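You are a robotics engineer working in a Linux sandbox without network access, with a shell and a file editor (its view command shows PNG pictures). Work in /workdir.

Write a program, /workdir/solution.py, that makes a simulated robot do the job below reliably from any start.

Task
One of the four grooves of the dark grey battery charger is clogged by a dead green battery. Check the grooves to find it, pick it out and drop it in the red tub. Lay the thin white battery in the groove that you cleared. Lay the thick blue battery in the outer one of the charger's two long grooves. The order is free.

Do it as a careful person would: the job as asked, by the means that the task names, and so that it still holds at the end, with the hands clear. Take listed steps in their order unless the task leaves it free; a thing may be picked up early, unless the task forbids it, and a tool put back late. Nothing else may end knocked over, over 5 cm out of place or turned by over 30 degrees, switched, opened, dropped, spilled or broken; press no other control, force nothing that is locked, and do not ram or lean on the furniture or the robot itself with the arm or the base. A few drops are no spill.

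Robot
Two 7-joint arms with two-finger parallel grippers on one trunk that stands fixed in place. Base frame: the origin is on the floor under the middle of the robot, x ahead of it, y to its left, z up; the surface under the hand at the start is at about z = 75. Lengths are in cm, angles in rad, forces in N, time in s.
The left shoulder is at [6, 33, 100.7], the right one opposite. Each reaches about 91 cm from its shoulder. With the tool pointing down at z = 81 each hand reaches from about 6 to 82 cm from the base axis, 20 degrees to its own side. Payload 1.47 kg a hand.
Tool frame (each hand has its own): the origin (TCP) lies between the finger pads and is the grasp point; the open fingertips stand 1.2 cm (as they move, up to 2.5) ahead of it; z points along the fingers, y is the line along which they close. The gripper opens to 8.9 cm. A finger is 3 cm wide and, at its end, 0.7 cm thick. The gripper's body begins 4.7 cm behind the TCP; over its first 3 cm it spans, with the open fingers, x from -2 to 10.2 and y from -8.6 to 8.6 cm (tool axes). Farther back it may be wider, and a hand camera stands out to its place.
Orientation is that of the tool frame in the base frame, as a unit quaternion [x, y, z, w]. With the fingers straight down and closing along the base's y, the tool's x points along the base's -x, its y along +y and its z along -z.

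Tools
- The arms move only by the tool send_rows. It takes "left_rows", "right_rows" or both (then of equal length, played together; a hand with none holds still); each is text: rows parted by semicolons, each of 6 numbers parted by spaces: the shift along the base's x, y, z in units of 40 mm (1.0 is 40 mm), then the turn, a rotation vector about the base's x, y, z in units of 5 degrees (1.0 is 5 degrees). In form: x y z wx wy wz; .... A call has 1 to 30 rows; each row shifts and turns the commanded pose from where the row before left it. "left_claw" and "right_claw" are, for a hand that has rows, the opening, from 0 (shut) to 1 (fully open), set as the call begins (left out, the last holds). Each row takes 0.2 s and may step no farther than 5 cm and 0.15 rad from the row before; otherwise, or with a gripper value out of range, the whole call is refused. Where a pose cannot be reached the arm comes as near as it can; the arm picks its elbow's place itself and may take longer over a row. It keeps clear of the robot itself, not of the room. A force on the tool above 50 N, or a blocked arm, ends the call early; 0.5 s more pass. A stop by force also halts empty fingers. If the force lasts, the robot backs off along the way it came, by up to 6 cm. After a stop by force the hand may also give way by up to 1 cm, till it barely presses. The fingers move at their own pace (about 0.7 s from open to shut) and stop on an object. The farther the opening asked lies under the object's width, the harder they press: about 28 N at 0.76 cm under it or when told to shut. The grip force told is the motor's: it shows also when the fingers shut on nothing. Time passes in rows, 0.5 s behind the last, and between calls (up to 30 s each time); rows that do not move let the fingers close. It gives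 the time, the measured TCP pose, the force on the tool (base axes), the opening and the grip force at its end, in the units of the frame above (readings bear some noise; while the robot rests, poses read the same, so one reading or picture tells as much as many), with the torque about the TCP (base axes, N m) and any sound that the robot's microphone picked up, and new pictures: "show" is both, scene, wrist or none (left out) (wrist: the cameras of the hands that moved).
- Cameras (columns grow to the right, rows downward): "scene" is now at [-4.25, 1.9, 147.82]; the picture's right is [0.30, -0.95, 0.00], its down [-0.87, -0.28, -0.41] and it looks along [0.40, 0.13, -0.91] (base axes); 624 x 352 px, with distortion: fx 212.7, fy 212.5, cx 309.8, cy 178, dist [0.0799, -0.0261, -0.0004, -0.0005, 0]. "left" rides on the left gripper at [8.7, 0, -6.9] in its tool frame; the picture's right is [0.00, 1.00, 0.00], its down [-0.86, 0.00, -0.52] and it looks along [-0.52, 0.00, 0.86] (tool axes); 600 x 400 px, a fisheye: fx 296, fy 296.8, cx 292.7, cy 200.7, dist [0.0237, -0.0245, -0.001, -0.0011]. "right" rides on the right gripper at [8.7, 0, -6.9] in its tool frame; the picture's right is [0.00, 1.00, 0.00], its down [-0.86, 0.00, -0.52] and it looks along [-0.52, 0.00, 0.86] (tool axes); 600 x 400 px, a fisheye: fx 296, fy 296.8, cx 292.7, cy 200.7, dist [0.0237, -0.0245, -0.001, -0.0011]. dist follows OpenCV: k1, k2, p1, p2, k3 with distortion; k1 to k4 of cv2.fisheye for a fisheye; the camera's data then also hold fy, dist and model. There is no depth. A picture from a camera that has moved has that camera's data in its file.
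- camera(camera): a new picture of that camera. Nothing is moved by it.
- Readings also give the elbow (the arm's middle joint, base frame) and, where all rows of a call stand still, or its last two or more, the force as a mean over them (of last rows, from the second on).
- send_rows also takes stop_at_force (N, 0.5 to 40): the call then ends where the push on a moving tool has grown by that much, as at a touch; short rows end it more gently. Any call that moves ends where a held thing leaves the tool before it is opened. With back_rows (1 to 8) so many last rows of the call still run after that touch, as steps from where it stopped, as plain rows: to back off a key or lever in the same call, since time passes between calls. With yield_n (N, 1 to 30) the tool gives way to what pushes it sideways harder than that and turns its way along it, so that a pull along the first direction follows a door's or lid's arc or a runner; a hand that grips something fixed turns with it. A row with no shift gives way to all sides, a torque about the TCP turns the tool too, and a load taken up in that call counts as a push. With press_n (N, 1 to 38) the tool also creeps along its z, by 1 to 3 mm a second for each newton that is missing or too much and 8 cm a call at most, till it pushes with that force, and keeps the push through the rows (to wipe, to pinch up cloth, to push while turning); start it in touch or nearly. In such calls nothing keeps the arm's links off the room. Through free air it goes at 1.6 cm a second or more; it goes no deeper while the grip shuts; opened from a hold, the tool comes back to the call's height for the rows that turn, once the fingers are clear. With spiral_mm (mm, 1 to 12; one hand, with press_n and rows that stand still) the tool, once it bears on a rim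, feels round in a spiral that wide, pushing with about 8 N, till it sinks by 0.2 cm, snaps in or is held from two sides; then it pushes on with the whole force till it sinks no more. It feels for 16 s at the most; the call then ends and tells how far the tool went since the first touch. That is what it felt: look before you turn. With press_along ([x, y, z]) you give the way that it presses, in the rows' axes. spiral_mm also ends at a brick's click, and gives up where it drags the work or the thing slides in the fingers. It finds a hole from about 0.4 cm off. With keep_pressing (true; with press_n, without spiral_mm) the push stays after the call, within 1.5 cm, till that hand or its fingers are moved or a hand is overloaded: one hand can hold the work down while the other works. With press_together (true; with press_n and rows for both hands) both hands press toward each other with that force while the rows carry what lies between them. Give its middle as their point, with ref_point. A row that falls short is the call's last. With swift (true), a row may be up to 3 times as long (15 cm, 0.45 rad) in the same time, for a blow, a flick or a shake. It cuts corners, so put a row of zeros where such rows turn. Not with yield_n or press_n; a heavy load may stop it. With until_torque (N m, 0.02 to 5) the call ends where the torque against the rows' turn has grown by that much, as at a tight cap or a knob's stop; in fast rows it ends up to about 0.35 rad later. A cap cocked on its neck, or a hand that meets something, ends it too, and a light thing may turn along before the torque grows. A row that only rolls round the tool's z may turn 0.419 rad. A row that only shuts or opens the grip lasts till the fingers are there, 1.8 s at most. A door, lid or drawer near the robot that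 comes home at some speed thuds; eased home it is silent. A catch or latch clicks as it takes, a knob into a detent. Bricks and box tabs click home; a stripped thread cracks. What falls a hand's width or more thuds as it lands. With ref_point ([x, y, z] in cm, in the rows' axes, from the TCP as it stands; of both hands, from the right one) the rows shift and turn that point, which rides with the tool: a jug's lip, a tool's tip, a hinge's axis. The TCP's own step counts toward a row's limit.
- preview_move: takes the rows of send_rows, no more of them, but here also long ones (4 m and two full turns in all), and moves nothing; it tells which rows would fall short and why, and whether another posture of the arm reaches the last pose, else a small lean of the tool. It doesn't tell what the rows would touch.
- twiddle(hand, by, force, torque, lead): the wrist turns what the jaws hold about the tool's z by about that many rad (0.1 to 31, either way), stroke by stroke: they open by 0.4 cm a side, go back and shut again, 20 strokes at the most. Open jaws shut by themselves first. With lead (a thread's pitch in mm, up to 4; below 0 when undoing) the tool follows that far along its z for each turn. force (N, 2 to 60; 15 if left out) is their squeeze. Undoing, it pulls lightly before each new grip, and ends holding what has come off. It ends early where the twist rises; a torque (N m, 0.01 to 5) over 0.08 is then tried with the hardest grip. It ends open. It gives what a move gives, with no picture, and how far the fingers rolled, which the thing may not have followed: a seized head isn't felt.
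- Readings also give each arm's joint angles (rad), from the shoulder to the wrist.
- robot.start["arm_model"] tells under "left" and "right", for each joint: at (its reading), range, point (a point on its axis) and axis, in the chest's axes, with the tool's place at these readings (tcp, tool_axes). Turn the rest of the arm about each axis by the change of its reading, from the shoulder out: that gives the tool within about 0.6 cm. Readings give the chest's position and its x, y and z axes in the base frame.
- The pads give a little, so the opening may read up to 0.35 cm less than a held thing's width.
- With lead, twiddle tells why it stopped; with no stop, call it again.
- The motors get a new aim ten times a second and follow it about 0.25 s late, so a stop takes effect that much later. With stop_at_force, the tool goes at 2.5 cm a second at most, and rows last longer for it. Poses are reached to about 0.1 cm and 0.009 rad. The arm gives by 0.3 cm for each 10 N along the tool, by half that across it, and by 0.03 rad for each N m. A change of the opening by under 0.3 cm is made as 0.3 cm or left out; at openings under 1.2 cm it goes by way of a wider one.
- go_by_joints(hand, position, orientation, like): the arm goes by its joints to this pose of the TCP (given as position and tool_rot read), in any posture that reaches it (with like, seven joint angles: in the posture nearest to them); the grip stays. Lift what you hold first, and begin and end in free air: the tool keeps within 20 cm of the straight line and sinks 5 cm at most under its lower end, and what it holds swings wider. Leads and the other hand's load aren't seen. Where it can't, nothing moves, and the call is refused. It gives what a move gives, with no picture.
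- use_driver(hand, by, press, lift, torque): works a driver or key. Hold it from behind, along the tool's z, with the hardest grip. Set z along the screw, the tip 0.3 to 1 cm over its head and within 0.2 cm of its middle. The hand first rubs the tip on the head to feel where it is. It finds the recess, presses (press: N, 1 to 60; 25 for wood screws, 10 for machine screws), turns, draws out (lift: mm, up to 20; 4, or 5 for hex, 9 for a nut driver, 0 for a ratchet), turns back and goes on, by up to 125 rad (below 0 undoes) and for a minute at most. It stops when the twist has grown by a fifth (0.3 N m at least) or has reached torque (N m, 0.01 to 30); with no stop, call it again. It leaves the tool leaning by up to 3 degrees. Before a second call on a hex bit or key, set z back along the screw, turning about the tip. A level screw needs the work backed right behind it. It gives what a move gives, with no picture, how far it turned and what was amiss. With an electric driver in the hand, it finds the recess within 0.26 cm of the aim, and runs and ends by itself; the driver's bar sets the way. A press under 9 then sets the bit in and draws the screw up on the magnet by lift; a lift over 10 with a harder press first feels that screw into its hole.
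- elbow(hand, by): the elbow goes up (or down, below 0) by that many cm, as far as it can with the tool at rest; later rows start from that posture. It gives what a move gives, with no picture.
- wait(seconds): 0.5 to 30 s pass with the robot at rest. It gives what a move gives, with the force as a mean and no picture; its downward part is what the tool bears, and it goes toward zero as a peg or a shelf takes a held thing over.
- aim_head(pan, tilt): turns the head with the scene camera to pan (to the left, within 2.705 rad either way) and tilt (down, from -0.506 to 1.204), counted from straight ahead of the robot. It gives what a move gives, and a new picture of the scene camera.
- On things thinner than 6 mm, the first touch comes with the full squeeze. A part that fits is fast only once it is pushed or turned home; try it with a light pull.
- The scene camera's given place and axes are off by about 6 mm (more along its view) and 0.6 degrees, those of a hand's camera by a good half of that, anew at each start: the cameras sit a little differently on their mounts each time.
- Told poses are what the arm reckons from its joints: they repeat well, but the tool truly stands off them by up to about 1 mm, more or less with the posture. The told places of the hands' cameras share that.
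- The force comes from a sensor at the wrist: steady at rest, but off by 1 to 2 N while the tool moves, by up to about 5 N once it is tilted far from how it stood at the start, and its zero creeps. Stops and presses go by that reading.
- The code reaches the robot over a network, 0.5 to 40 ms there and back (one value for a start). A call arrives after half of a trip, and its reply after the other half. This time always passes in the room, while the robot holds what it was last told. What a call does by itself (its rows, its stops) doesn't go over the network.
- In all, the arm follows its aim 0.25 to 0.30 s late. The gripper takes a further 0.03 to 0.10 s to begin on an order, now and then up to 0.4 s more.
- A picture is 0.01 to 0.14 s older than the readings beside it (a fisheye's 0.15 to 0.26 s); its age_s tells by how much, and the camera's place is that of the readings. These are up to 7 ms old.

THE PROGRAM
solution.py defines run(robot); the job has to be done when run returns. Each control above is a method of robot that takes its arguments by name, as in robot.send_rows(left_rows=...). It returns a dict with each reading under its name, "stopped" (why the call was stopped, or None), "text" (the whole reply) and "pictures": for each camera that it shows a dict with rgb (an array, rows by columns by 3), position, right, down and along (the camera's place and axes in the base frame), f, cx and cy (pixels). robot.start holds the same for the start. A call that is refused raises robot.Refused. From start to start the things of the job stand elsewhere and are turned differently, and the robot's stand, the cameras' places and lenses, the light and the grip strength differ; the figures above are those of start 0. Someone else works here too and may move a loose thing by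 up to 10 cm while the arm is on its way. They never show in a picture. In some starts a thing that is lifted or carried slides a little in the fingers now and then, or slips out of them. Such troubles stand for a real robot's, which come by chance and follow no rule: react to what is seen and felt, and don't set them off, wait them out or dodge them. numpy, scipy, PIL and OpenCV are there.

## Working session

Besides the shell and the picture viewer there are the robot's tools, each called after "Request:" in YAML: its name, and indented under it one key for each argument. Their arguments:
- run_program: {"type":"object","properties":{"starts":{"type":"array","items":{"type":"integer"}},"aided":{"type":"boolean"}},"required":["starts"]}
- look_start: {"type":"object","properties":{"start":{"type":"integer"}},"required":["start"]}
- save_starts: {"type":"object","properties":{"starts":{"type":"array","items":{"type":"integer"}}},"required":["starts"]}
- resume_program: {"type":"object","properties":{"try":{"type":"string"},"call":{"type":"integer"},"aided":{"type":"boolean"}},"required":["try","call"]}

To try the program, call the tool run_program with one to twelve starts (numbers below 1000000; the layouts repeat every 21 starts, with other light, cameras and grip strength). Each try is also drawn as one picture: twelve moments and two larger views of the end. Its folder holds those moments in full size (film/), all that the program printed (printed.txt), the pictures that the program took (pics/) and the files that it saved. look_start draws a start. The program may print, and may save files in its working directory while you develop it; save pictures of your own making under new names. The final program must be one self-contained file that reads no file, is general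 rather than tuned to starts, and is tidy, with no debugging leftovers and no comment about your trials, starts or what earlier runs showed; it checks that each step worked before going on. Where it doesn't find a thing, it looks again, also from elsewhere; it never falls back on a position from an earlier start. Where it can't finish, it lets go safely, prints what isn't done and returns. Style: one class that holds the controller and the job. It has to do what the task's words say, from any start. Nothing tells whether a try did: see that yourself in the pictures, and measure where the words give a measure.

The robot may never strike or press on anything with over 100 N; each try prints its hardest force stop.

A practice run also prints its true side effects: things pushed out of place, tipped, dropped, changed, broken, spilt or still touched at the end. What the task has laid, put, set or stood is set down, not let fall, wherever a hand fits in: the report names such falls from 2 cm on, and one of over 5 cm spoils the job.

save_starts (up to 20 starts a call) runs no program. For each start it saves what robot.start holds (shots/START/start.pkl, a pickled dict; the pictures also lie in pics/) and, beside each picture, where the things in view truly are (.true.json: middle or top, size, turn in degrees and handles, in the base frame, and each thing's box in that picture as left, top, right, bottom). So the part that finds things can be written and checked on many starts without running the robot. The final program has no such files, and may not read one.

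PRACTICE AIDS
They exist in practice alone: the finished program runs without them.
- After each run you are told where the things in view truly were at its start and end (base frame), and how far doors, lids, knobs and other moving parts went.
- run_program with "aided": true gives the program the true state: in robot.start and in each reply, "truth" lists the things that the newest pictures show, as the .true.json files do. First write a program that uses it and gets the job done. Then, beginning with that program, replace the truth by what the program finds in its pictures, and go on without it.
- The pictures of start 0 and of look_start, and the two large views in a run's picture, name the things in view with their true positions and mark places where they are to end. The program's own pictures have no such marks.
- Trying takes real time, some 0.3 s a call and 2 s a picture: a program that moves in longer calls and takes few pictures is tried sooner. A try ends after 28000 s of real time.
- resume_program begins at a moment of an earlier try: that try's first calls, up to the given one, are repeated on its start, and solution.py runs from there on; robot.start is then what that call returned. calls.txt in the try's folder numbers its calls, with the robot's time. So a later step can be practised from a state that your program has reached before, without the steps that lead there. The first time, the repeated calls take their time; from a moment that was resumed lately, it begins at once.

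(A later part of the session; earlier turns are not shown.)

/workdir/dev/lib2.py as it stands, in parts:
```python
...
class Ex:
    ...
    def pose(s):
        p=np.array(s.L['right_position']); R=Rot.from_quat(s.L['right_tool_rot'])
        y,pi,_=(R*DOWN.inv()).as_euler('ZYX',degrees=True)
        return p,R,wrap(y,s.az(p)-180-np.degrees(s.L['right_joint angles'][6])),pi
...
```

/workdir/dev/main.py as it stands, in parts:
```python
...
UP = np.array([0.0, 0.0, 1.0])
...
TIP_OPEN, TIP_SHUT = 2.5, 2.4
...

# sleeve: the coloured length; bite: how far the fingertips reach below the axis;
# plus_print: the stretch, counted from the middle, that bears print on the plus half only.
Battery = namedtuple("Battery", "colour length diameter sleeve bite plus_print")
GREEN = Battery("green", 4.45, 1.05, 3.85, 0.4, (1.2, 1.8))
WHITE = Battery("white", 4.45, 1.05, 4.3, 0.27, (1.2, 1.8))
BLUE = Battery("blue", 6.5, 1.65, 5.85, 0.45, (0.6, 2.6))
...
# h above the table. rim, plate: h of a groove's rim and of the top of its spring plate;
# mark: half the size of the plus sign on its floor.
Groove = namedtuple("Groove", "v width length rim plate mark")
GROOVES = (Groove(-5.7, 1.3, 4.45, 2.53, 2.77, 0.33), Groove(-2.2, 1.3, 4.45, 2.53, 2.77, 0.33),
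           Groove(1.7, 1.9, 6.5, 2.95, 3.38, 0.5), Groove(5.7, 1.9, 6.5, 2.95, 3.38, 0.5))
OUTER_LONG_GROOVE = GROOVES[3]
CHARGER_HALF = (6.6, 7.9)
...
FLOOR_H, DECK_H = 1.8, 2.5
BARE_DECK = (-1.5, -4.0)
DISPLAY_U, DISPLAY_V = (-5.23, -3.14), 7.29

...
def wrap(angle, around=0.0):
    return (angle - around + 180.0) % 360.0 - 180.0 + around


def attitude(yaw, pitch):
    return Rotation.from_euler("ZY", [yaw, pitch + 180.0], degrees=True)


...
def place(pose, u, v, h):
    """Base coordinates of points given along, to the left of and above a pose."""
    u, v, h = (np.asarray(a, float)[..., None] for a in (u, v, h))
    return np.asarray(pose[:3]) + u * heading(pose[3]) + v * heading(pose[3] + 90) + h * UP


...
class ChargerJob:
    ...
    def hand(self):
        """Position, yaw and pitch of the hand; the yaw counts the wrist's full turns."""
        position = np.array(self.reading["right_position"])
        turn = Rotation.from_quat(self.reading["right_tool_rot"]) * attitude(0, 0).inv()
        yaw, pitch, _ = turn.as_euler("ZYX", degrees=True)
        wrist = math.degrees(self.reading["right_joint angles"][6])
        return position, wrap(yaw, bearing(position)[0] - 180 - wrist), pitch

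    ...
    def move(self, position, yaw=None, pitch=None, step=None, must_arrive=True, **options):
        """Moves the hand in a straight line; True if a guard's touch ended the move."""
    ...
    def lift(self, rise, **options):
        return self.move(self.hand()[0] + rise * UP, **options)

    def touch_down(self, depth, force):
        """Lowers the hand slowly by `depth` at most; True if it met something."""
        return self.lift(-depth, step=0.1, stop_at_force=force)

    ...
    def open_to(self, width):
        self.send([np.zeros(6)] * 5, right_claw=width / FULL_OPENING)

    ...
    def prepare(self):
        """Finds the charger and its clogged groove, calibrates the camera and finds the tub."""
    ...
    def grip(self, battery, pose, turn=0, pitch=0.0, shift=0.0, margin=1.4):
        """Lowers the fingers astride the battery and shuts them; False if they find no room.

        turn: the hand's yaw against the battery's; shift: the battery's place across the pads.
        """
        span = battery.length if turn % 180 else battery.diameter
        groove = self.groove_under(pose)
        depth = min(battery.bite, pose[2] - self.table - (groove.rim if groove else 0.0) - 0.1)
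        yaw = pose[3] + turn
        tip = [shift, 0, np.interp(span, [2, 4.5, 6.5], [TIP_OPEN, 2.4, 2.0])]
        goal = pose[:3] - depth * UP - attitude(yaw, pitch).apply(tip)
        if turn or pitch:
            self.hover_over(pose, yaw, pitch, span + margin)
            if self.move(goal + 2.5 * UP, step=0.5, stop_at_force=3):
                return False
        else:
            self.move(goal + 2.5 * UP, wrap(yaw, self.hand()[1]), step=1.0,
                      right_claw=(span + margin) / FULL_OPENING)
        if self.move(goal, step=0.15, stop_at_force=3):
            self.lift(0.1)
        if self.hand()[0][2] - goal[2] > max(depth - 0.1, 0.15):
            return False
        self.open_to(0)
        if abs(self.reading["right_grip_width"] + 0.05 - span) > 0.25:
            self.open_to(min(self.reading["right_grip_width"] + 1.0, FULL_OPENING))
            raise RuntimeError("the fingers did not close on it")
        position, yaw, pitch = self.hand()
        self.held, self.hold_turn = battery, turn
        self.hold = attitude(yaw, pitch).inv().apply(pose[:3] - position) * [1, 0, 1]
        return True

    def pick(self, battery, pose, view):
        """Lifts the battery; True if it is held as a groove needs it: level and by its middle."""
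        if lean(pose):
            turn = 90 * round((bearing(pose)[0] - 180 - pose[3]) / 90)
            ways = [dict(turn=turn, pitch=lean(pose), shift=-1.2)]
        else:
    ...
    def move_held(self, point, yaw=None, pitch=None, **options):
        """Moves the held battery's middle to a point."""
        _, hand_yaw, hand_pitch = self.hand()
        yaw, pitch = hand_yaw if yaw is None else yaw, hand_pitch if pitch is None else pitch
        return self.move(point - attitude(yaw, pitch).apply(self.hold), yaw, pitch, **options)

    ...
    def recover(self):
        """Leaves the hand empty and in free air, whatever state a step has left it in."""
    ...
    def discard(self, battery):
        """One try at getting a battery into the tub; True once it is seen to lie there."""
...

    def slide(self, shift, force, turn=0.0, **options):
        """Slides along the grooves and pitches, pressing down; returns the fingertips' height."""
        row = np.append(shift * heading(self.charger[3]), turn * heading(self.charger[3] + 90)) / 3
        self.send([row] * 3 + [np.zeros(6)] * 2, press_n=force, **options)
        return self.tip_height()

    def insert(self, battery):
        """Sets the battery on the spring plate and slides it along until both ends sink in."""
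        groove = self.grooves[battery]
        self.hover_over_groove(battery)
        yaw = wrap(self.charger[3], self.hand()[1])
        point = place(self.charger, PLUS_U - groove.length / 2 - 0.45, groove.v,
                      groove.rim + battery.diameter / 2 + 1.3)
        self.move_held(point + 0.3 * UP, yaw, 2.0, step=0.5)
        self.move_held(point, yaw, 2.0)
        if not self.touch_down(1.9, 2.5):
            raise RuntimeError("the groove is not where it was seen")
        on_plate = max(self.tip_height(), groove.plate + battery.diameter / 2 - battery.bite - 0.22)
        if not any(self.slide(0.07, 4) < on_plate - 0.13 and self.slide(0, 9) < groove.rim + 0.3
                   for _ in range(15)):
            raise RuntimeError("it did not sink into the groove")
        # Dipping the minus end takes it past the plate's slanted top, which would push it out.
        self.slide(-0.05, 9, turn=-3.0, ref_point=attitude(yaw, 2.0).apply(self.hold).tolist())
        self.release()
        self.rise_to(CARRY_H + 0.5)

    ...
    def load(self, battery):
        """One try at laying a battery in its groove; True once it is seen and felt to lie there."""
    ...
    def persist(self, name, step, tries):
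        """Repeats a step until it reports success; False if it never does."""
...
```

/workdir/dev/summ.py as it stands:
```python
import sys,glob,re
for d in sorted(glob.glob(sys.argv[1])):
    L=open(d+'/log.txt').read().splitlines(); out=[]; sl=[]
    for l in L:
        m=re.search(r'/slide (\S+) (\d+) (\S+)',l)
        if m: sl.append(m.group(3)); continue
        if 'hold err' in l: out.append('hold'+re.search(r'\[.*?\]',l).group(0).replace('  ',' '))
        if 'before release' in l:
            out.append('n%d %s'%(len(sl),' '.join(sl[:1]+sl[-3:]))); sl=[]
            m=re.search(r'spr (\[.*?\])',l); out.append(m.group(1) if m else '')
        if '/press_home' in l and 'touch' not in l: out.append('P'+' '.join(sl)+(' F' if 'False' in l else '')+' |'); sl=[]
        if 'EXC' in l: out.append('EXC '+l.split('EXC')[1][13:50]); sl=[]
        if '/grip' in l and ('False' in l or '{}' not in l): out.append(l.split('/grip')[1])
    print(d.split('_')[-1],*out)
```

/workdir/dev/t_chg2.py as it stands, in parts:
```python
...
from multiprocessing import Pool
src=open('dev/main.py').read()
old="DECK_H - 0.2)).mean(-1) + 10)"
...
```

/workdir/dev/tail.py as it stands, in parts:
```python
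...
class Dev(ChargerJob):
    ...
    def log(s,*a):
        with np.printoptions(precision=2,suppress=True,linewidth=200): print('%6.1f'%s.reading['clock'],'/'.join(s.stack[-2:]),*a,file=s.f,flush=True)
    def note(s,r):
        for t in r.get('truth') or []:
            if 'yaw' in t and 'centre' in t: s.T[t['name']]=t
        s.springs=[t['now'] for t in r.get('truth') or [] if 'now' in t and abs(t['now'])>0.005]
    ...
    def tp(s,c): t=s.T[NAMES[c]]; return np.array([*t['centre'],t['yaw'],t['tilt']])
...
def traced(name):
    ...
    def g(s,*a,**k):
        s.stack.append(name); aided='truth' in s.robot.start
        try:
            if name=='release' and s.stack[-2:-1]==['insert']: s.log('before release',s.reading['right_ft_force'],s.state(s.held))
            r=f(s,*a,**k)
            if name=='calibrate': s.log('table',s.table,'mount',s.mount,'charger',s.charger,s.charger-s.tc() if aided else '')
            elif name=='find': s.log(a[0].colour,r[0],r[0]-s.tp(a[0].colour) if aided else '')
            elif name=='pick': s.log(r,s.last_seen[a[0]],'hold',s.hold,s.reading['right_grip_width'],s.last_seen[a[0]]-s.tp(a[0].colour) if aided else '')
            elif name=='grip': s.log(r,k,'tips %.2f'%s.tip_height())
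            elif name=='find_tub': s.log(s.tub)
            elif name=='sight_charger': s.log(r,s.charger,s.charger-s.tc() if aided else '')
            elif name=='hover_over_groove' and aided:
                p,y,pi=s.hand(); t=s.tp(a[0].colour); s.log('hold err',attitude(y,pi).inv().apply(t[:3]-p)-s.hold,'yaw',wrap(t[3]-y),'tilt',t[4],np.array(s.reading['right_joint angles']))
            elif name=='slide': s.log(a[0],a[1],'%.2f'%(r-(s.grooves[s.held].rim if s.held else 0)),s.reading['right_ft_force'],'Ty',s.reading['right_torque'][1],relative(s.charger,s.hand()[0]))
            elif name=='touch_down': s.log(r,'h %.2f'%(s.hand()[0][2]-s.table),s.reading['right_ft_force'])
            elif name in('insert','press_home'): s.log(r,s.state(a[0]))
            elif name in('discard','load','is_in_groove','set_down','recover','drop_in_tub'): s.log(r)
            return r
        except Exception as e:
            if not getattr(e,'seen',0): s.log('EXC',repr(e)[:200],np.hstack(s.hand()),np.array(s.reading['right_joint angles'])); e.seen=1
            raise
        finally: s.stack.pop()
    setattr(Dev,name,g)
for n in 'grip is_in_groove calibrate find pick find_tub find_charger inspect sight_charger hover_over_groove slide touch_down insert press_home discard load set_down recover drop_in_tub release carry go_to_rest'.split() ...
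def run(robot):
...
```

Request:
run_program:
  starts: [1008,1014,1015,53]
  aided: true

```text
start 1008: the program ran to its end; ended at 456 s after 239 calls; force stops 0; side effects: none; picture: runs/029_start1008/film.png
truly, at the start (base frame, cm): alkaline AAA battery middle [60.0, -12.0, 78.1], turned 2.0 degrees; tub for used batteries top [26.8, 35.6, 75.2], turned 158.0 degrees; rechargeable AAA battery middle [39.5, -19.1, 75.5], turned 112.0 degrees; charger's right small bay top [59.9, -11.7, 76.8], turned -93.0 degrees; lithium battery middle [32.0, 2.1, 75.8], turned -119.0 degrees; charger's left big bay top [59.5, -0.2, 76.8], turned -93.0 degrees; battery spring middle [54.9, 10.6, 77.7], slid to -0.0 (shut 0.0, open 0.3); battery spring middle [56.1, -4.1, 77.7], slid to -0.0 (shut 0.0, open 0.3); battery charger middle [57.0, -5.8, 76.7], turned -93.0 degrees; tub for used batteries middle [26.8, 35.6, 78.5], turned 158.0 degrees; battery tester middle [56.0, 8.8, 76.7], turned -86.0 degrees; battery spring middle [56.3, -0.1, 77.7], slid to -0.0 (shut 0.0, open 0.3); tray for rechargeables middle [60.0, -25.0, 75.7], turned -94.0 degrees; tray for lithium batteries middle [70.5, -24.0, 75.9], turned -87.0 degrees; eraser middle [71.0, 9.5, 75.6], turned -65.0 degrees
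truly, at the end (base frame, cm): alkaline AAA battery middle [26.8, 35.8, 75.7], turned -107.0 degrees; tub for used batteries top [26.8, 35.6, 75.2], turned 158.0 degrees; rechargeable AAA battery middle [60.1, -11.5, 77.3], turned -3.0 degrees; charger's right small bay top [60.0, -11.7, 76.8], turned -93.0 degrees; lithium battery middle [59.6, -0.1, 77.6], turned -3.0 degrees; charger's left big bay top [59.6, -0.2, 76.8], turned -93.0 degrees; battery spring middle [57.7, -11.6, 77.4], slid to 0.19 (shut 0.0, open 0.3); battery spring middle [58.0, -8.1, 77.4], slid to -0.0 (shut 0.0, open 0.3); tray for rechargeables middle [60.0, -25.0, 75.7], turned -94.0 degrees; battery spring middle [56.2, -4.1, 77.7], slid to -0.0 (shut 0.0, open 0.3); battery charger middle [57.1, -5.8, 76.7], turned -93.0 degrees; battery spring middle [56.2, -0.1, 77.7], slid to 0.19 (shut 0.0, open 0.3); tray for lithium batteries middle [70.5, -24.0, 75.9], turned -87.0 degrees; battery spring middle [57.2, 6.8, 77.4], slid to -0.0 (shut 0.0, open 0.3); battery spring middle [54.9, 10.6, 77.7], slid to -0.0 (shut 0.0, open 0.3); battery tester middle [56.0, 8.8, 76.7], turned -86.0 degrees
truly, parts that move: battery spring slides from 0 (shut) to 3 (open) mm: -0 at the start, -0 to 1.9 on the way, -0 at the end

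start 1014: the program ran to its end; ended at 301 s after 169 calls; force stops 0; side effects: none; picture: runs/029_start1014/film.png
truly, at the start (base frame, cm): alkaline AAA battery middle [60.0, -12.0, 78.1], turned 2.0 degrees; tub for used batteries top [27.8, 32.4, 75.2], turned -163.0 degrees; rechargeable AAA battery middle [31.7, -12.9, 75.5], turned 157.0 degrees; charger's right small bay top [59.9, -11.7, 76.8], turned -93.0 degrees; lithium battery middle [40.9, -3.0, 75.8], turned -24.0 degrees; charger's left big bay top [59.5, -0.2, 76.8], turned -93.0 degrees; battery charger middle [57.0, -5.8, 76.7], turned -93.0 degrees; tray for rechargeables middle [60.0, -25.0, 75.7], turned -94.0 degrees; tub for used batteries middle [27.8, 32.4, 78.5], turned -163.0 degrees; battery tester middle [56.0, 8.8, 76.7], turned -86.0 degrees; tray for lithium batteries middle [70.5, -24.0, 75.9], turned -87.0 degrees
truly, at the end (base frame, cm): alkaline AAA battery middle [27.4, 32.4, 75.7], turned -104.0 degrees; tub for used batteries top [27.8, 32.4, 75.2], turned -163.0 degrees; rechargeable AAA battery middle [60.1, -11.6, 77.3], turned -3.0 degrees; charger's right small bay top [60.0, -11.7, 76.8], turned -93.0 degrees; lithium battery middle [59.6, -0.1, 77.6], turned -3.0 degrees; charger's left big bay top [59.5, -0.2, 76.8], turned -93.0 degrees; battery spring middle [57.6, -11.5, 77.4], slid to 0.19 (shut 0.0, open 0.3); battery spring middle [58.0, -8.1, 77.4], slid to -0.0 (shut 0.0, open 0.3); tray for rechargeables middle [60.0, -25.0, 75.7], turned -94.0 degrees; battery spring middle [56.1, -4.1, 77.7], slid to -0.0 (shut 0.0, open 0.3); battery charger middle [57.0, -5.8, 76.7], turned -93.0 degrees; battery spring middle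 [56.2, -0.1, 77.7], slid to 0.19 (shut 0.0, open 0.3); tray for lithium batteries middle [70.5, -24.0, 75.9], turned -87.0 degrees; battery spring middle [57.2, 6.8, 77.4], slid to -0.0 (shut 0.0, open 0.3); battery spring middle [54.9, 10.6, 77.7], slid to -0.0 (shut 0.0, open 0.3); battery tester middle [56.0, 8.8, 76.7], turned -86.0 degrees
truly, parts that move: plus key slides from 0 (shut) to 1 (open) mm: -0 at the start, -0 to -0 on the way, -0 at the end; minus key slides from 0 (shut) to 1 (open) mm: -0 at the start, -0 to -0 on the way, -0 at the end; battery spring slides from 0 (shut) to 3 (open) mm: -0 at the start, -0 to 2 on the way, -0 at the end; battery cover slides from 0 (shut) to 54 (open) mm: 0 at the start, 0 to 0 on the way, 0 at the end

start 1015: the program ran to its end; ended at 301 s after 167 calls; force stops 0; side effects: none; picture: runs/029_start1015/film.png
truly, at the start (base frame, cm): alkaline AAA battery middle [60.0, -12.0, 78.1], turned 2.0 degrees; tub for used batteries top [33.2, 26.1, 75.2], turned 159.0 degrees; rechargeable AAA battery middle [28.3, -11.5, 75.5], turned -43.0 degrees; charger's right small bay top [59.9, -11.7, 76.8], turned -93.0 degrees; lithium battery middle [35.9, 11.2, 75.8], turned -142.0 degrees; charger's left big bay top [59.5, -0.2, 76.8], turned -93.0 degrees; tub for used batteries middle [33.2, 26.1, 78.5], turned 159.0 degrees; battery spring middle [54.9, 10.6, 77.7], slid to -0.0 (shut 0.0, open 0.3); battery tester middle [56.0, 8.8, 76.7], turned -86.0 degrees; battery charger middle [57.0, -5.8, 76.7], turned -93.0 degrees; tray for rechargeables middle [60.0, -25.0, 75.7], turned -94.0 degrees; tray for lithium batteries middle [70.5, -24.0, 75.9], turned -87.0 degrees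; eraser middle [71.0, 9.5, 75.6], turned -65.0 degrees
truly, at the end (base frame, cm): alkaline AAA battery middle [33.2, 26.1, 75.7], turned -115.0 degrees; tub for used batteries top [33.2, 26.1, 75.2], turned 159.0 degrees; rechargeable AAA battery middle [60.1, -11.6, 77.3], turned -3.0 degrees; charger's right small bay top [60.0, -11.7, 76.8], turned -93.0 degrees; lithium battery middle [59.6, -0.1, 77.6], turned -3.0 degrees; charger's left big bay top [59.5, -0.2, 76.8], turned -93.0 degrees; battery spring middle [57.6, -11.6, 77.4], slid to 0.19 (shut 0.0, open 0.3); battery spring middle [58.0, -8.1, 77.4], slid to -0.0 (shut 0.0, open 0.3); battery spring middle [56.2, -4.1, 77.7], slid to -0.0 (shut 0.0, open 0.3); tray for rechargeables middle [60.0, -25.0, 75.7], turned -94.0 degrees; battery charger middle [57.0, -5.8, 76.7], turned -93.0 degrees; battery spring middle [56.2, -0.1, 77.7], slid to 0.19 (shut 0.0, open 0.3); tray for lithium batteries middle [70.5, -24.0, 75.9], turned -87.0 degrees; battery spring middle [57.2, 6.8, 77.4], slid to -0.0 (shut 0.0, open 0.3); battery spring middle [54.9, 10.6, 77.7], slid to -0.0 (shut 0.0, open 0.3); battery tester middle [56.0, 8.8, 76.7], turned -86.0 degrees
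truly, parts that move: battery spring slides from 0 (shut) to 3 (open) mm: -0 at the start, -0 to 2 on the way, -0 at the end; plus key slides from 0 (shut) to 1 (open) mm: -0 at the start, -0 to -0 on the way, -0 at the end

start 53: the program ran to its end; ended at 328 s after 173 calls; force stops 0; side effects: none; picture: runs/029_start53/film.png
truly, at the start (base frame, cm): alkaline AAA battery middle [60.0, -22.0, 78.1], turned 2.0 degrees; tub for used batteries top [29.2, 1.1, 75.2], turned 60.0 degrees; rechargeable AAA battery middle [31.5, -27.8, 75.5], turned 148.0 degrees; charger's right small bay top [59.9, -21.7, 76.8], turned -93.0 degrees; lithium battery middle [30.3, -14.3, 75.8], turned 144.0 degrees; charger's left big bay top [59.5, -10.2, 76.8], turned -93.0 degrees; tub for used batteries middle [29.2, 1.1, 78.5], turned 60.0 degrees; tray for rechargeables middle [60.0, -35.0, 75.7], turned -94.0 degrees; battery spring middle [54.9, 0.6, 77.7], slid to -0.0 (shut 0.0, open 0.3); battery spring middle [56.1, -14.1, 77.7], slid to -0.0 (shut 0.0, open 0.3); tray for lithium batteries middle [70.5, -34.0, 75.9], turned -87.0 degrees; battery charger middle [57.0, -15.8, 76.7], turned -93.0 degrees
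truly, at the end (base frame, cm): alkaline AAA battery middle [29.3, 1.0, 75.7], turned -124.0 degrees; tub for used batteries top [29.2, 1.1, 75.2], turned 60.0 degrees; rechargeable AAA battery middle [60.0, -21.6, 77.3], turned -3.0 degrees; charger's right small bay top [59.9, -21.7, 76.8], turned -93.0 degrees; lithium battery middle [59.6, -10.1, 77.6], turned -3.0 degrees; charger's left big bay top [59.5, -10.2, 76.8], turned -93.0 degrees; battery spring middle [56.1, -14.1, 77.7], slid to -0.0 (shut 0.0, open 0.3); battery spring middle [58.0, -18.1, 77.4], slid to -0.0 (shut 0.0, open 0.3); battery spring middle [56.1, -10.1, 77.7], slid to 0.19 (shut 0.0, open 0.3); battery charger middle [57.0, -15.8, 76.7], turned -93.0 degrees; battery spring middle [57.2, -3.2, 77.4], slid to -0.0 (shut 0.0, open 0.3); battery spring middle [54.9, 0.6, 77.7], slid to -0.0 (shut 0.0, open 0.3); battery tester middle [56.0, -1.2, 76.7], turned -86.0 degrees; tray for rechargeables middle [60.0, -35.0, 75.7], turned -94.0 degrees; tub for used batteries middle [29.2, 1.1, 78.5], turned 60.0 degrees; tray for lithium batteries middle [70.5, -34.0, 75.9], turned -87.0 degrees
truly, parts that move: battery spring slides from 0 (shut) to 3 (open) mm: -0 at the start, -0 to 2 on the way, -0 at the end; minus key slides from 0 (shut) to 1 (open) mm: -0 at the start, -0 to -0 on the way, -0 at the end; plus key slides from 0 (shut) to 1 (open) mm: -0 at the start, -0 to -0 on the way, -0 at the end; timer key slides from 0 (shut) to 1 (open) mm: -0 at the start, -0 to -0 on the way, -0 at the end; clean key slides from 0 (shut) to 1 (open) mm: -0 at the start, -0 to -0 on the way, -0 at the end; lock key slides from 0 (shut) to 1 (open) mm: -0 at the start, -0 to -0 on the way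, -0 at the end
```

```bash
cd /workdir && for d in runs/029_*; do echo $d; grep -E 'INHAND|EXC' $d/log.txt | cut -c1-130; done; python3 dev/summ.py 'runs/029_*' | sed -E 's/EXC \(.it slipped[^[]*\[ *[0-9]?/S/g; s/hold\[[^]]*\]//g'
```

```text
runs/029_start1008
  71.9 discard/pick INHAND green [ 0.06 -0.04  2.1  -0.15  2.  ] 1.0 27.9 tips 5.2
  85.0 drop_in_tub/carry INHAND green [-0.07 -0.01  2.04  0.22  2.  ] 1.0 27.9 tips 4.7
  91.7 drop_in_tub/find_tub INHAND green [-0.06  0.04  2.11 -0.17 19.  ] 1.0 27.4 tips 10.4
  93.3 drop_in_tub/find_tub INHAND green [-0.03 -0.01  2.08  0.48 23.  ] 1.0 28.3 tips 10.9
  94.9 discard/drop_in_tub INHAND green [ 0.03  0.05  2.08 -0.1  20.  ] 1.0 28.0 tips 9.2
  98.5 discard/drop_in_tub INHAND green [-0.13  0.08  2.    0.16 19.  ] 1.0 27.7 tips 3.2
 148.5 load/pick INHAND white [-0.12  0.1   2.2   0.4   2.  ] 1.04 28.0 tips 3.6
 151.8 hover_over_groove/carry INHAND white [-0.16  0.01  2.19 -0.21  2.  ] 1.0 27.6 tips 4.4
 153.6 hover_over_groove/carry INHAND white [-0.17  0.09  2.14 -0.05  2.  ] 1.0 27.9 tips 4.4
 157.2 hover_over_groove/carry INHAND white [-0.22 -0.03  2.11 -0.31  2.  ] 1.0 27.4 tips 4.4
 160.8 hover_over_groove/carry INHAND white [-0.1  -0.06  2.21  0.05  2.  ] 1.0 27.4 tips 4.4
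 163.9 hover_over_groove/carry INHAND white [-0.13 -0.09  2.11  0.29  1.  ] 1.0 27.3 tips 4.4
 165.5 hover_over_groove/carry INHAND white [-0.07  0.    2.14  0.09  2.  ] 1.0 27.8 tips 4.4
 169.2 insert/hover_over_groove INHAND white [-0.14 -0.06  2.19  0.09  2.  ] 1.0 27.9 tips 6.0
 172.3 load/insert INHAND white [-0.14 -0.11  2.07  0.1   2.  ] 1.0 28.3 tips 4.3
 173.5 load/insert INHAND white [-0.13 -0.03  2.04  0.1   2.  ] 1.0 27.8 tips 3.9
 243.2 load/pick INHAND white [ 0.07 -0.06  2.51 -0.   27.  ] 1.04 27.6 tips 4.8
 244.4 set_down/carry INHAND white [ 0.15 -0.05  2.52 -0.   27.  ] 1.04 28.0 tips 5.4
 246.1 set_down/carry INHAND white [ 0.1  -0.06  2.38 -0.11 26.  ] 1.04 28.0 tips 5.6
 247.9 set_down/carry INHAND white [ 0.09 -0.05  2.31 -0.11 24.  ] 1.04 28.0 tips 5.8
 290.6 load/pick INHAND white [ 0.22 -0.06  2.13 -0.08 12.  ] 1.04 27.7 tips 3.5
 295.4 insert/hover_over_groove INHAND white [ 0.28 -0.07  2.1  -0.02 14.  ] 1.04 28.3 tips 5.3
 385.5 load/pick INHAND blue [-0.12 -0.02  2.11 -0.18  0.  ] 1.6 27.7 tips 3.6
 387.1 load/pick INHAND blue [-0.17  0.03  2.02 -0.18  0.  ] 1.6 27.8 tips 4.4
 390.7 hover_over_groove/carry INHAND blue [-0.1  -0.04  2.01 -0.07  0.  ] 1.6 27.8 tips 4.3
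 392.5 hover_over_groove/carry INHAND blue [-0.06 -0.02  2.09 -0.09  0.  ] 1.6 27.5 tips 4.3
 394.3 hover_over_groove/carry INHAND blue [ 0.   -0.11  2.01 -0.25  0.  ] 1.6 28.4 tips 4.2
 399.2 insert/hover_over_groove INHAND blue [-0.1  -0.09  2.08 -0.25  0.  ] 1.6 27.9 tips 5.8
 402.2 load/insert INHAND blue [-0.05 -0.    2.04 -0.26  2.  ] 1.6 28.2 tips 4.9
 403.4 load/insert INHAND blue [-0.02 -0.08  2.03  0.3   2.  ] 1.6 28.0 tips 4.5
runs/029_start1014
  69.9 discard/pick INHAND green [-0.15 -0.    2.14  0.51  2.  ] 0.99 28.0 tips 5.2
  77.2 drop_in_tub/carry INHAND green [-0.14 -0.04  2.22 -0.16  2.  ] 1.03 27.7 tips 5.2
  79.0 drop_in_tub/carry INHAND green [-0.17  0.04  2.13  0.39  2.  ] 1.03 27.3 tips 5.0
  80.7 drop_in_tub/carry INHAND green [-0.2  -0.09  2.19  0.61  2.  ] 1.03 28.2 tips 4.7
  87.5 drop_in_tub/find_tub INHAND green [-0.19 -0.05  2.17  0.51 16.  ] 1.03 28.0 tips 10.0
  89.2 drop_in_tub/find_tub INHAND green [-0.22 -0.08  2.16  0.42 24.  ] 1.03 27.6 tips 10.9
  90.8 discard/drop_in_tub INHAND green [-0.26 -0.05  2.14  0.29 11.  ] 1.03 28.2 tips 9.3
 131.1 load/pick INHAND white [ 0.17  0.02  2.09 -0.4   1.  ] 0.99 27.8 tips 3.5
 132.6 load/pick INHAND white [ 0.08 -0.01  2.09 -0.52  1.  ] 0.99 28.1 tips 4.4
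 137.7 hover_over_groove/carry INHAND white [ 0.19 -0.06  2.12 -0.01  0.  ] 0.99 27.8 tips 4.5
 139.5 hover_over_groove/carry INHAND white [0.12 0.03 2.19 0.32 0.  ] 0.99 27.4 tips 4.4
 142.9 hover_over_groove/carry INHAND white [ 0.2  -0.04  2.12  0.29  0.  ] 0.99 27.7 tips 4.5
 147.5 insert/hover_over_groove INHAND white [ 0.18  0.    2.02 -0.02  0.  ] 0.99 28.3 tips 5.2
 152.2 load/insert INHAND white [ 0.14 -0.03  2.08  0.1   2.  ] 0.99 27.7 tips 4.2
 153.3 load/insert INHAND white [ 0.17 -0.04  1.99  0.1   2.  ] 0.99 27.4 tips 3.9
 238.3 load/pick INHAND blue [-0.12 -0.05  2.23 -0.4   0.  ] 1.6 27.8 tips 4.4
 240.1 hover_over_groove/carry INHAND blue [-0.19 -0.    2.14 -0.14  0.  ] 1.6 27.6 tips 4.4
 241.8 insert/hover_over_groove INHAND blue [-0.18 -0.03  2.23 -0.14  0.  ] 1.6 27.8 tips 5.3
 243.5 insert/hover_over_groove INHAND blue [-0.15 -0.    2.15 -0.02  0.  ] 1.6 27.6 tips 5.9
 246.1 load/insert INHAND blue [-0.17 -0.04  2.18 -0.02  2.  ] 1.6 27.9 tips 5.0
 247.2 load/insert INHAND blue [-0.1  -0.04  2.15 -0.36  2.  ] 1.6 27.3 tips 4.6
runs/029_start1015
  70.4 discard/pick INHAND green [-0.07  0.05  2.19 -0.15  2.  ] 1.0 27.2 tips 5.1
  73.3 drop_in_tub/carry INHAND green [-0.09 -0.03  2.11 -0.15  2.  ] 1.0 28.2 tips 5.5
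  88.1 drop_in_tub/find_tub INHAND green [-0.1  -0.04  2.09 -0.13 15.  ] 1.0 28.1 tips 9.9
  89.9 drop_in_tub/find_tub INHAND green [-0.17 -0.05  2.07 -0.05 23.  ] 1.0 28.0 tips 10.8
  91.5 discard/drop_in_tub INHAND green [-0.12 -0.08  2.05 -0.35  1.  ] 1.0 27.7 tips 9.4
 128.7 load/pick INHAND white [-0.08 -0.07  2.2  -0.29  0.  ] 1.04 28.2 tips 3.5
 133.8 hover_over_groove/carry INHAND white [-0.06  0.01  2.23  0.14  1.  ] 1.04 28.2 tips 4.5
 137.3 insert/hover_over_groove INHAND white [-0.1   0.01  2.31 -0.14  1.  ] 1.04 27.9 tips 5.4
 139.0 insert/hover_over_groove INHAND white [ 0.01 -0.    2.39  0.32  0.  ] 1.04 27.9 tips 5.9
 142.1 load/insert INHAND white [-0.13 -0.04  2.38 -0.25  2.  ] 1.04 27.5 tips 4.3
 143.3 load/insert INHAND white [-0.03 -0.02  2.39  0.33  2.  ] 1.04 27.6 tips 4.0
 221.6 load/pick INHAND blue [-0.01 -0.01  2.07 -0.28  1.  ] 1.59 27.8 tips 3.5
 231.9 hover_over_groove/carry INHAND blue [ 0.09  0.01  2.08 -0.02  1.  ] 1.59 28.0 tips 4.3
 236.6 insert/hover_over_groove INHAND blue [ 0.02 -0.04  2.07 -0.48  1.  ] 1.59 27.9 tips 5.8
 237.7 insert/hover_over_groove INHAND blue [ 0.1  -0.04  2.06 -0.48  1.  ] 1.59 27.4 tips 5.8
 240.6 load/insert INHAND blue [0.08 0.   2.04 0.1  3.  ] 1.59 27.7 tips 4.6
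runs/029_start53
  70.1 discard/pick INHAND green [ 0.01  0.    2.2  -0.26  2.  ] 0.99 27.8 tips 5.2
  73.6 drop_in_tub/carry INHAND green [-0.02  0.    2.13 -0.26  2.  ] 0.99 28.5 tips 5.4
  76.5 drop_in_tub/carry INHAND green [0.09 0.03 2.17 0.38 2.  ] 0.99 28.4 tips 5.1
  80.0 drop_in_tub/carry INHAND green [-0.   -0.03  2.16  0.41  2.  ] 1.04 27.9 tips 4.7
  83.3 drop_in_tub/carry INHAND green [-0.04 -0.04  2.08  0.46  2.  ] 1.04 28.1 tips 4.3
  86.8 drop_in_tub/find_tub INHAND green [-0.01 -0.02  2.12 -0.2  11.  ] 1.04 27.5 tips 9.4
  88.6 drop_in_tub/find_tub INHAND green [ 0.04  0.02  2.07 -0.03 20.  ] 0.99 27.6 tips 10.6
  90.1 drop_in_tub/find_tub INHAND green [-0.   -0.06  2.06  0.37 23.  ] 0.99 27.9 tips 10.9
  91.9 discard/drop_in_tub INHAND green [-0.03 -0.04  2.07 -0.01 13.  ] 0.99 28.3 tips 10.2
  93.7 discard/drop_in_tub INHAND green [ 0.02 -0.06  2.04  0.41  4.  ] 0.99 28.2 tips 9.5
  95.2 discard/drop_in_tub INHAND green [-0.03 -0.06  2.1   0.05  1.  ] 0.99 27.3 tips 9.3
 147.0 load/pick INHAND white [-0.11  0.    2.13 -0.31  2.  ] 0.99 28.2 tips 3.6
 150.3 hover_over_groove/carry INHAND white [-0.09 -0.07  2.13  0.18  1.  ] 0.99 28.0 tips 4.4
 159.1 hover_over_groove/carry INHAND white [-0.    0.02  2.09  0.25  1.  ] 0.99 27.4 tips 4.4
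 252.4 load/pick INHAND blue [ 0.02  0.04  2.1  -0.28  1.  ] 1.61 28.0 tips 4.3
 255.9 hover_over_groove/carry INHAND blue [-0.08 -0.02  2.07 -0.15  1.  ] 1.61 27.6 tips 4.3
 261.3 hover_over_groove/carry INHAND blue [-0.   -0.09  2.09  0.06  1.  ] 1.61 27.9 tips 4.3
 263.0 hover_over_groove/carry INHAND blue [0.06 0.03 2.12 0.13 1.  ] 1.61 28.3 tips 4.4
 269.6 insert/hover_over_groove INHAND blue [-0.03 -0.01  2.13 -0.14  1.  ] 1.61 28.2 tips 5.8
 270.8 insert/hover_over_groove INHAND blue [ 0.07 -0.01  2.13 -0.14  1.  ] 1.61 28.0 tips 5.8
 272.3 load/insert INHAND blue [-0.    0.05  2.08  0.44  2.  ] 1.61 28.1 tips 4.9
start1008  n7 0.26 0.00 -0.01 -0.05 [0.15] P3.55 F |  n11 0.31 0.06 -0.01 -0.04 [0.18] P2.65 |  n7 0.66 0.39 0.00 -0.06 [0.17, 0.19] P3.26 |
start1014  n15 0.23 -0.01 -0.03 -0.03 [0.11] P2.65 |  n10 0.80 0.49 0.00 -0.03 [0.17, 0.19] P3.27 |
start1015  n9 0.51 0.21 -0.01 -0.04 [0.19] P2.67 |  n13 0.67 0.31 0.06 -0.04 [0.18, 0.19] P3.28 |
start53  n9 0.25 0.10 -0.03 -0.04 [0.14] P2.65 |  n9 0.72 0.51 0.02 -0.05 [0.17, 0.19] P3.27 |
```

```bash
cd /workdir && python3 - <<'EOF'
s=open('dev/main.py').read()
def rep(a,b):
    global s
    assert s.count(a)==1,a
    s=s.replace(a,b)
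rep('''WHITE = Battery("white", 4.45, 1.05, 4.3, 0.27, (1.2, 1.8))''','''WHITE = Battery("white", 4.45, 1.05, 4.3, 0.6, (1.2, 1.8))''')
rep('''# sleeve: the coloured length; bite: how far the fingertips reach below the axis;
# plus_print''','''# sleeve: the coloured length; bite: how far the fingertips reach below the axis, if they can;
# plus_print''')
rep('''# mark: half the size of the plus sign on its floor.
Groove = namedtuple("Groove", "v width length rim plate mark")
GROOVES = (Groove(-5.7, 1.3, 4.45, 2.53, 2.77, 0.33), Groove(-2.2, 1.3, 4.45, 2.53, 2.77, 0.33),
           Groove(1.7, 1.9, 6.5, 2.95, 3.38, 0.5), Groove(5.7, 1.9, 6.5, 2.95, 3.38, 0.5))
''','''# mark: half the size of the plus sign on its floor; bite: the deepest bite that gets a battery
# past the plate before the fingertips meet the rim.
Groove = namedtuple("Groove", "v width length rim plate mark bite")
GROOVES = (*(Groove(v, 1.3, 4.45, 2.53, 2.77, 0.33, 0.25) for v in (-5.7, -2.2)),
           *(Groove(v, 1.9, 6.5, 2.95, 3.38, 0.5, 0.45) for v in (1.7, 5.7)))
''')
rep('''BARE_DECK = (-1.5, -4.0)
''','''BARE_DECK, BETWEEN_SHORT_GROOVES = (-1.5, -4.0), (3.3, -3.95)
''')
rep('''        depth = min(battery.bite, pose[2] - self.table - (groove.rim if groove else 0.0) - 0.1)
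''','''        depth = min(battery.bite, pose[2] - self.table - groove.rim - 0.1 if groove else math.inf)
''')
rep('''        if self.move(goal, step=0.15, stop_at_force=3):
            self.lift(0.1)
''','''        self.move(goal, step=0.15, stop_at_force=3)
''')
rep('''        position, yaw, pitch = self.hand()
        self.held, self.hold_turn = battery, turn
        self.hold = attitude(yaw, pitch).inv().apply(pose[:3] - position) * [1, 0, 1]
        return True
''','''        self.held, self.hold_turn = battery, turn
        self.note_hold(pose[:3])
        return True

    def note_hold(self, middle):
        """Remembers where the battery's middle sits between the pads."""
        position, yaw, pitch = self.hand()
        self.hold = attitude(yaw, pitch).inv().apply(middle - position) * [1, 0, 1]
''')
rep('''    def slide(self, shift''','''    def grip_anew(self, bite, yaw):
        """Rests the held battery on the charger's deck to take it with a shallower bite."""
        rest = place(self.charger, *BETWEEN_SHORT_GROOVES, DECK_H + self.held.diameter / 2)
        self.move_held(rest + 1.0 * UP, yaw, 0.0, step=0.5)
        if not self.touch_down(1.6, 2.5):
            raise RuntimeError("the charger's top is not where it was seen")
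        self.open_to(self.held.diameter + 0.6)
        self.hold[2] = TIP_OPEN - bite
        self.move_held(rest)
        self.open_to(0)
        self.note_hold(rest)
        self.lift(1.3, step=0.5)

    def slide(self, shift''')
rep('''        yaw = wrap(self.charger[3], self.hand()[1])
        point = place(''','''        yaw = wrap(self.charger[3], self.hand()[1])
        if battery.bite > groove.bite:
            self.grip_anew(groove.bite, yaw)
        point = place(''')
rep('''battery.diameter / 2 - battery.bite - 0.22)''','''battery.diameter / 2 - groove.bite - 0.22)''')
open('dev/main.py','w').write(s)
t=open('dev/tail.py').read()
t=t.replace("elif name=='slide':","""elif name=='grip_anew' and aided:
                s.note(s.reading); p,y,pi=s.hand(); t=s.tp('white'); s.log('REGRIP hold',s.hold,'true',attitude(y,pi).inv().apply(t[:3]-p),s.reading['right_grip_width'])
            elif name=='slide':""").replace("'grip is_in_groove","'grip grip_anew is_in_groove")
open('dev/tail.py','w').write(t)
EOF
cat > dev/exp11.py <<'EOF'

def run(robot):
    d=Dev(robot); d.prepare(); d.persist('g',lambda: d.discard(GREEN),5); print(d.persist('w',lambda: d.load(WHITE),5)); d.recover()
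EOF
cat dev/main.py dev/tail.py dev/exp11.py > solution.py
```

```text
(no output)
```

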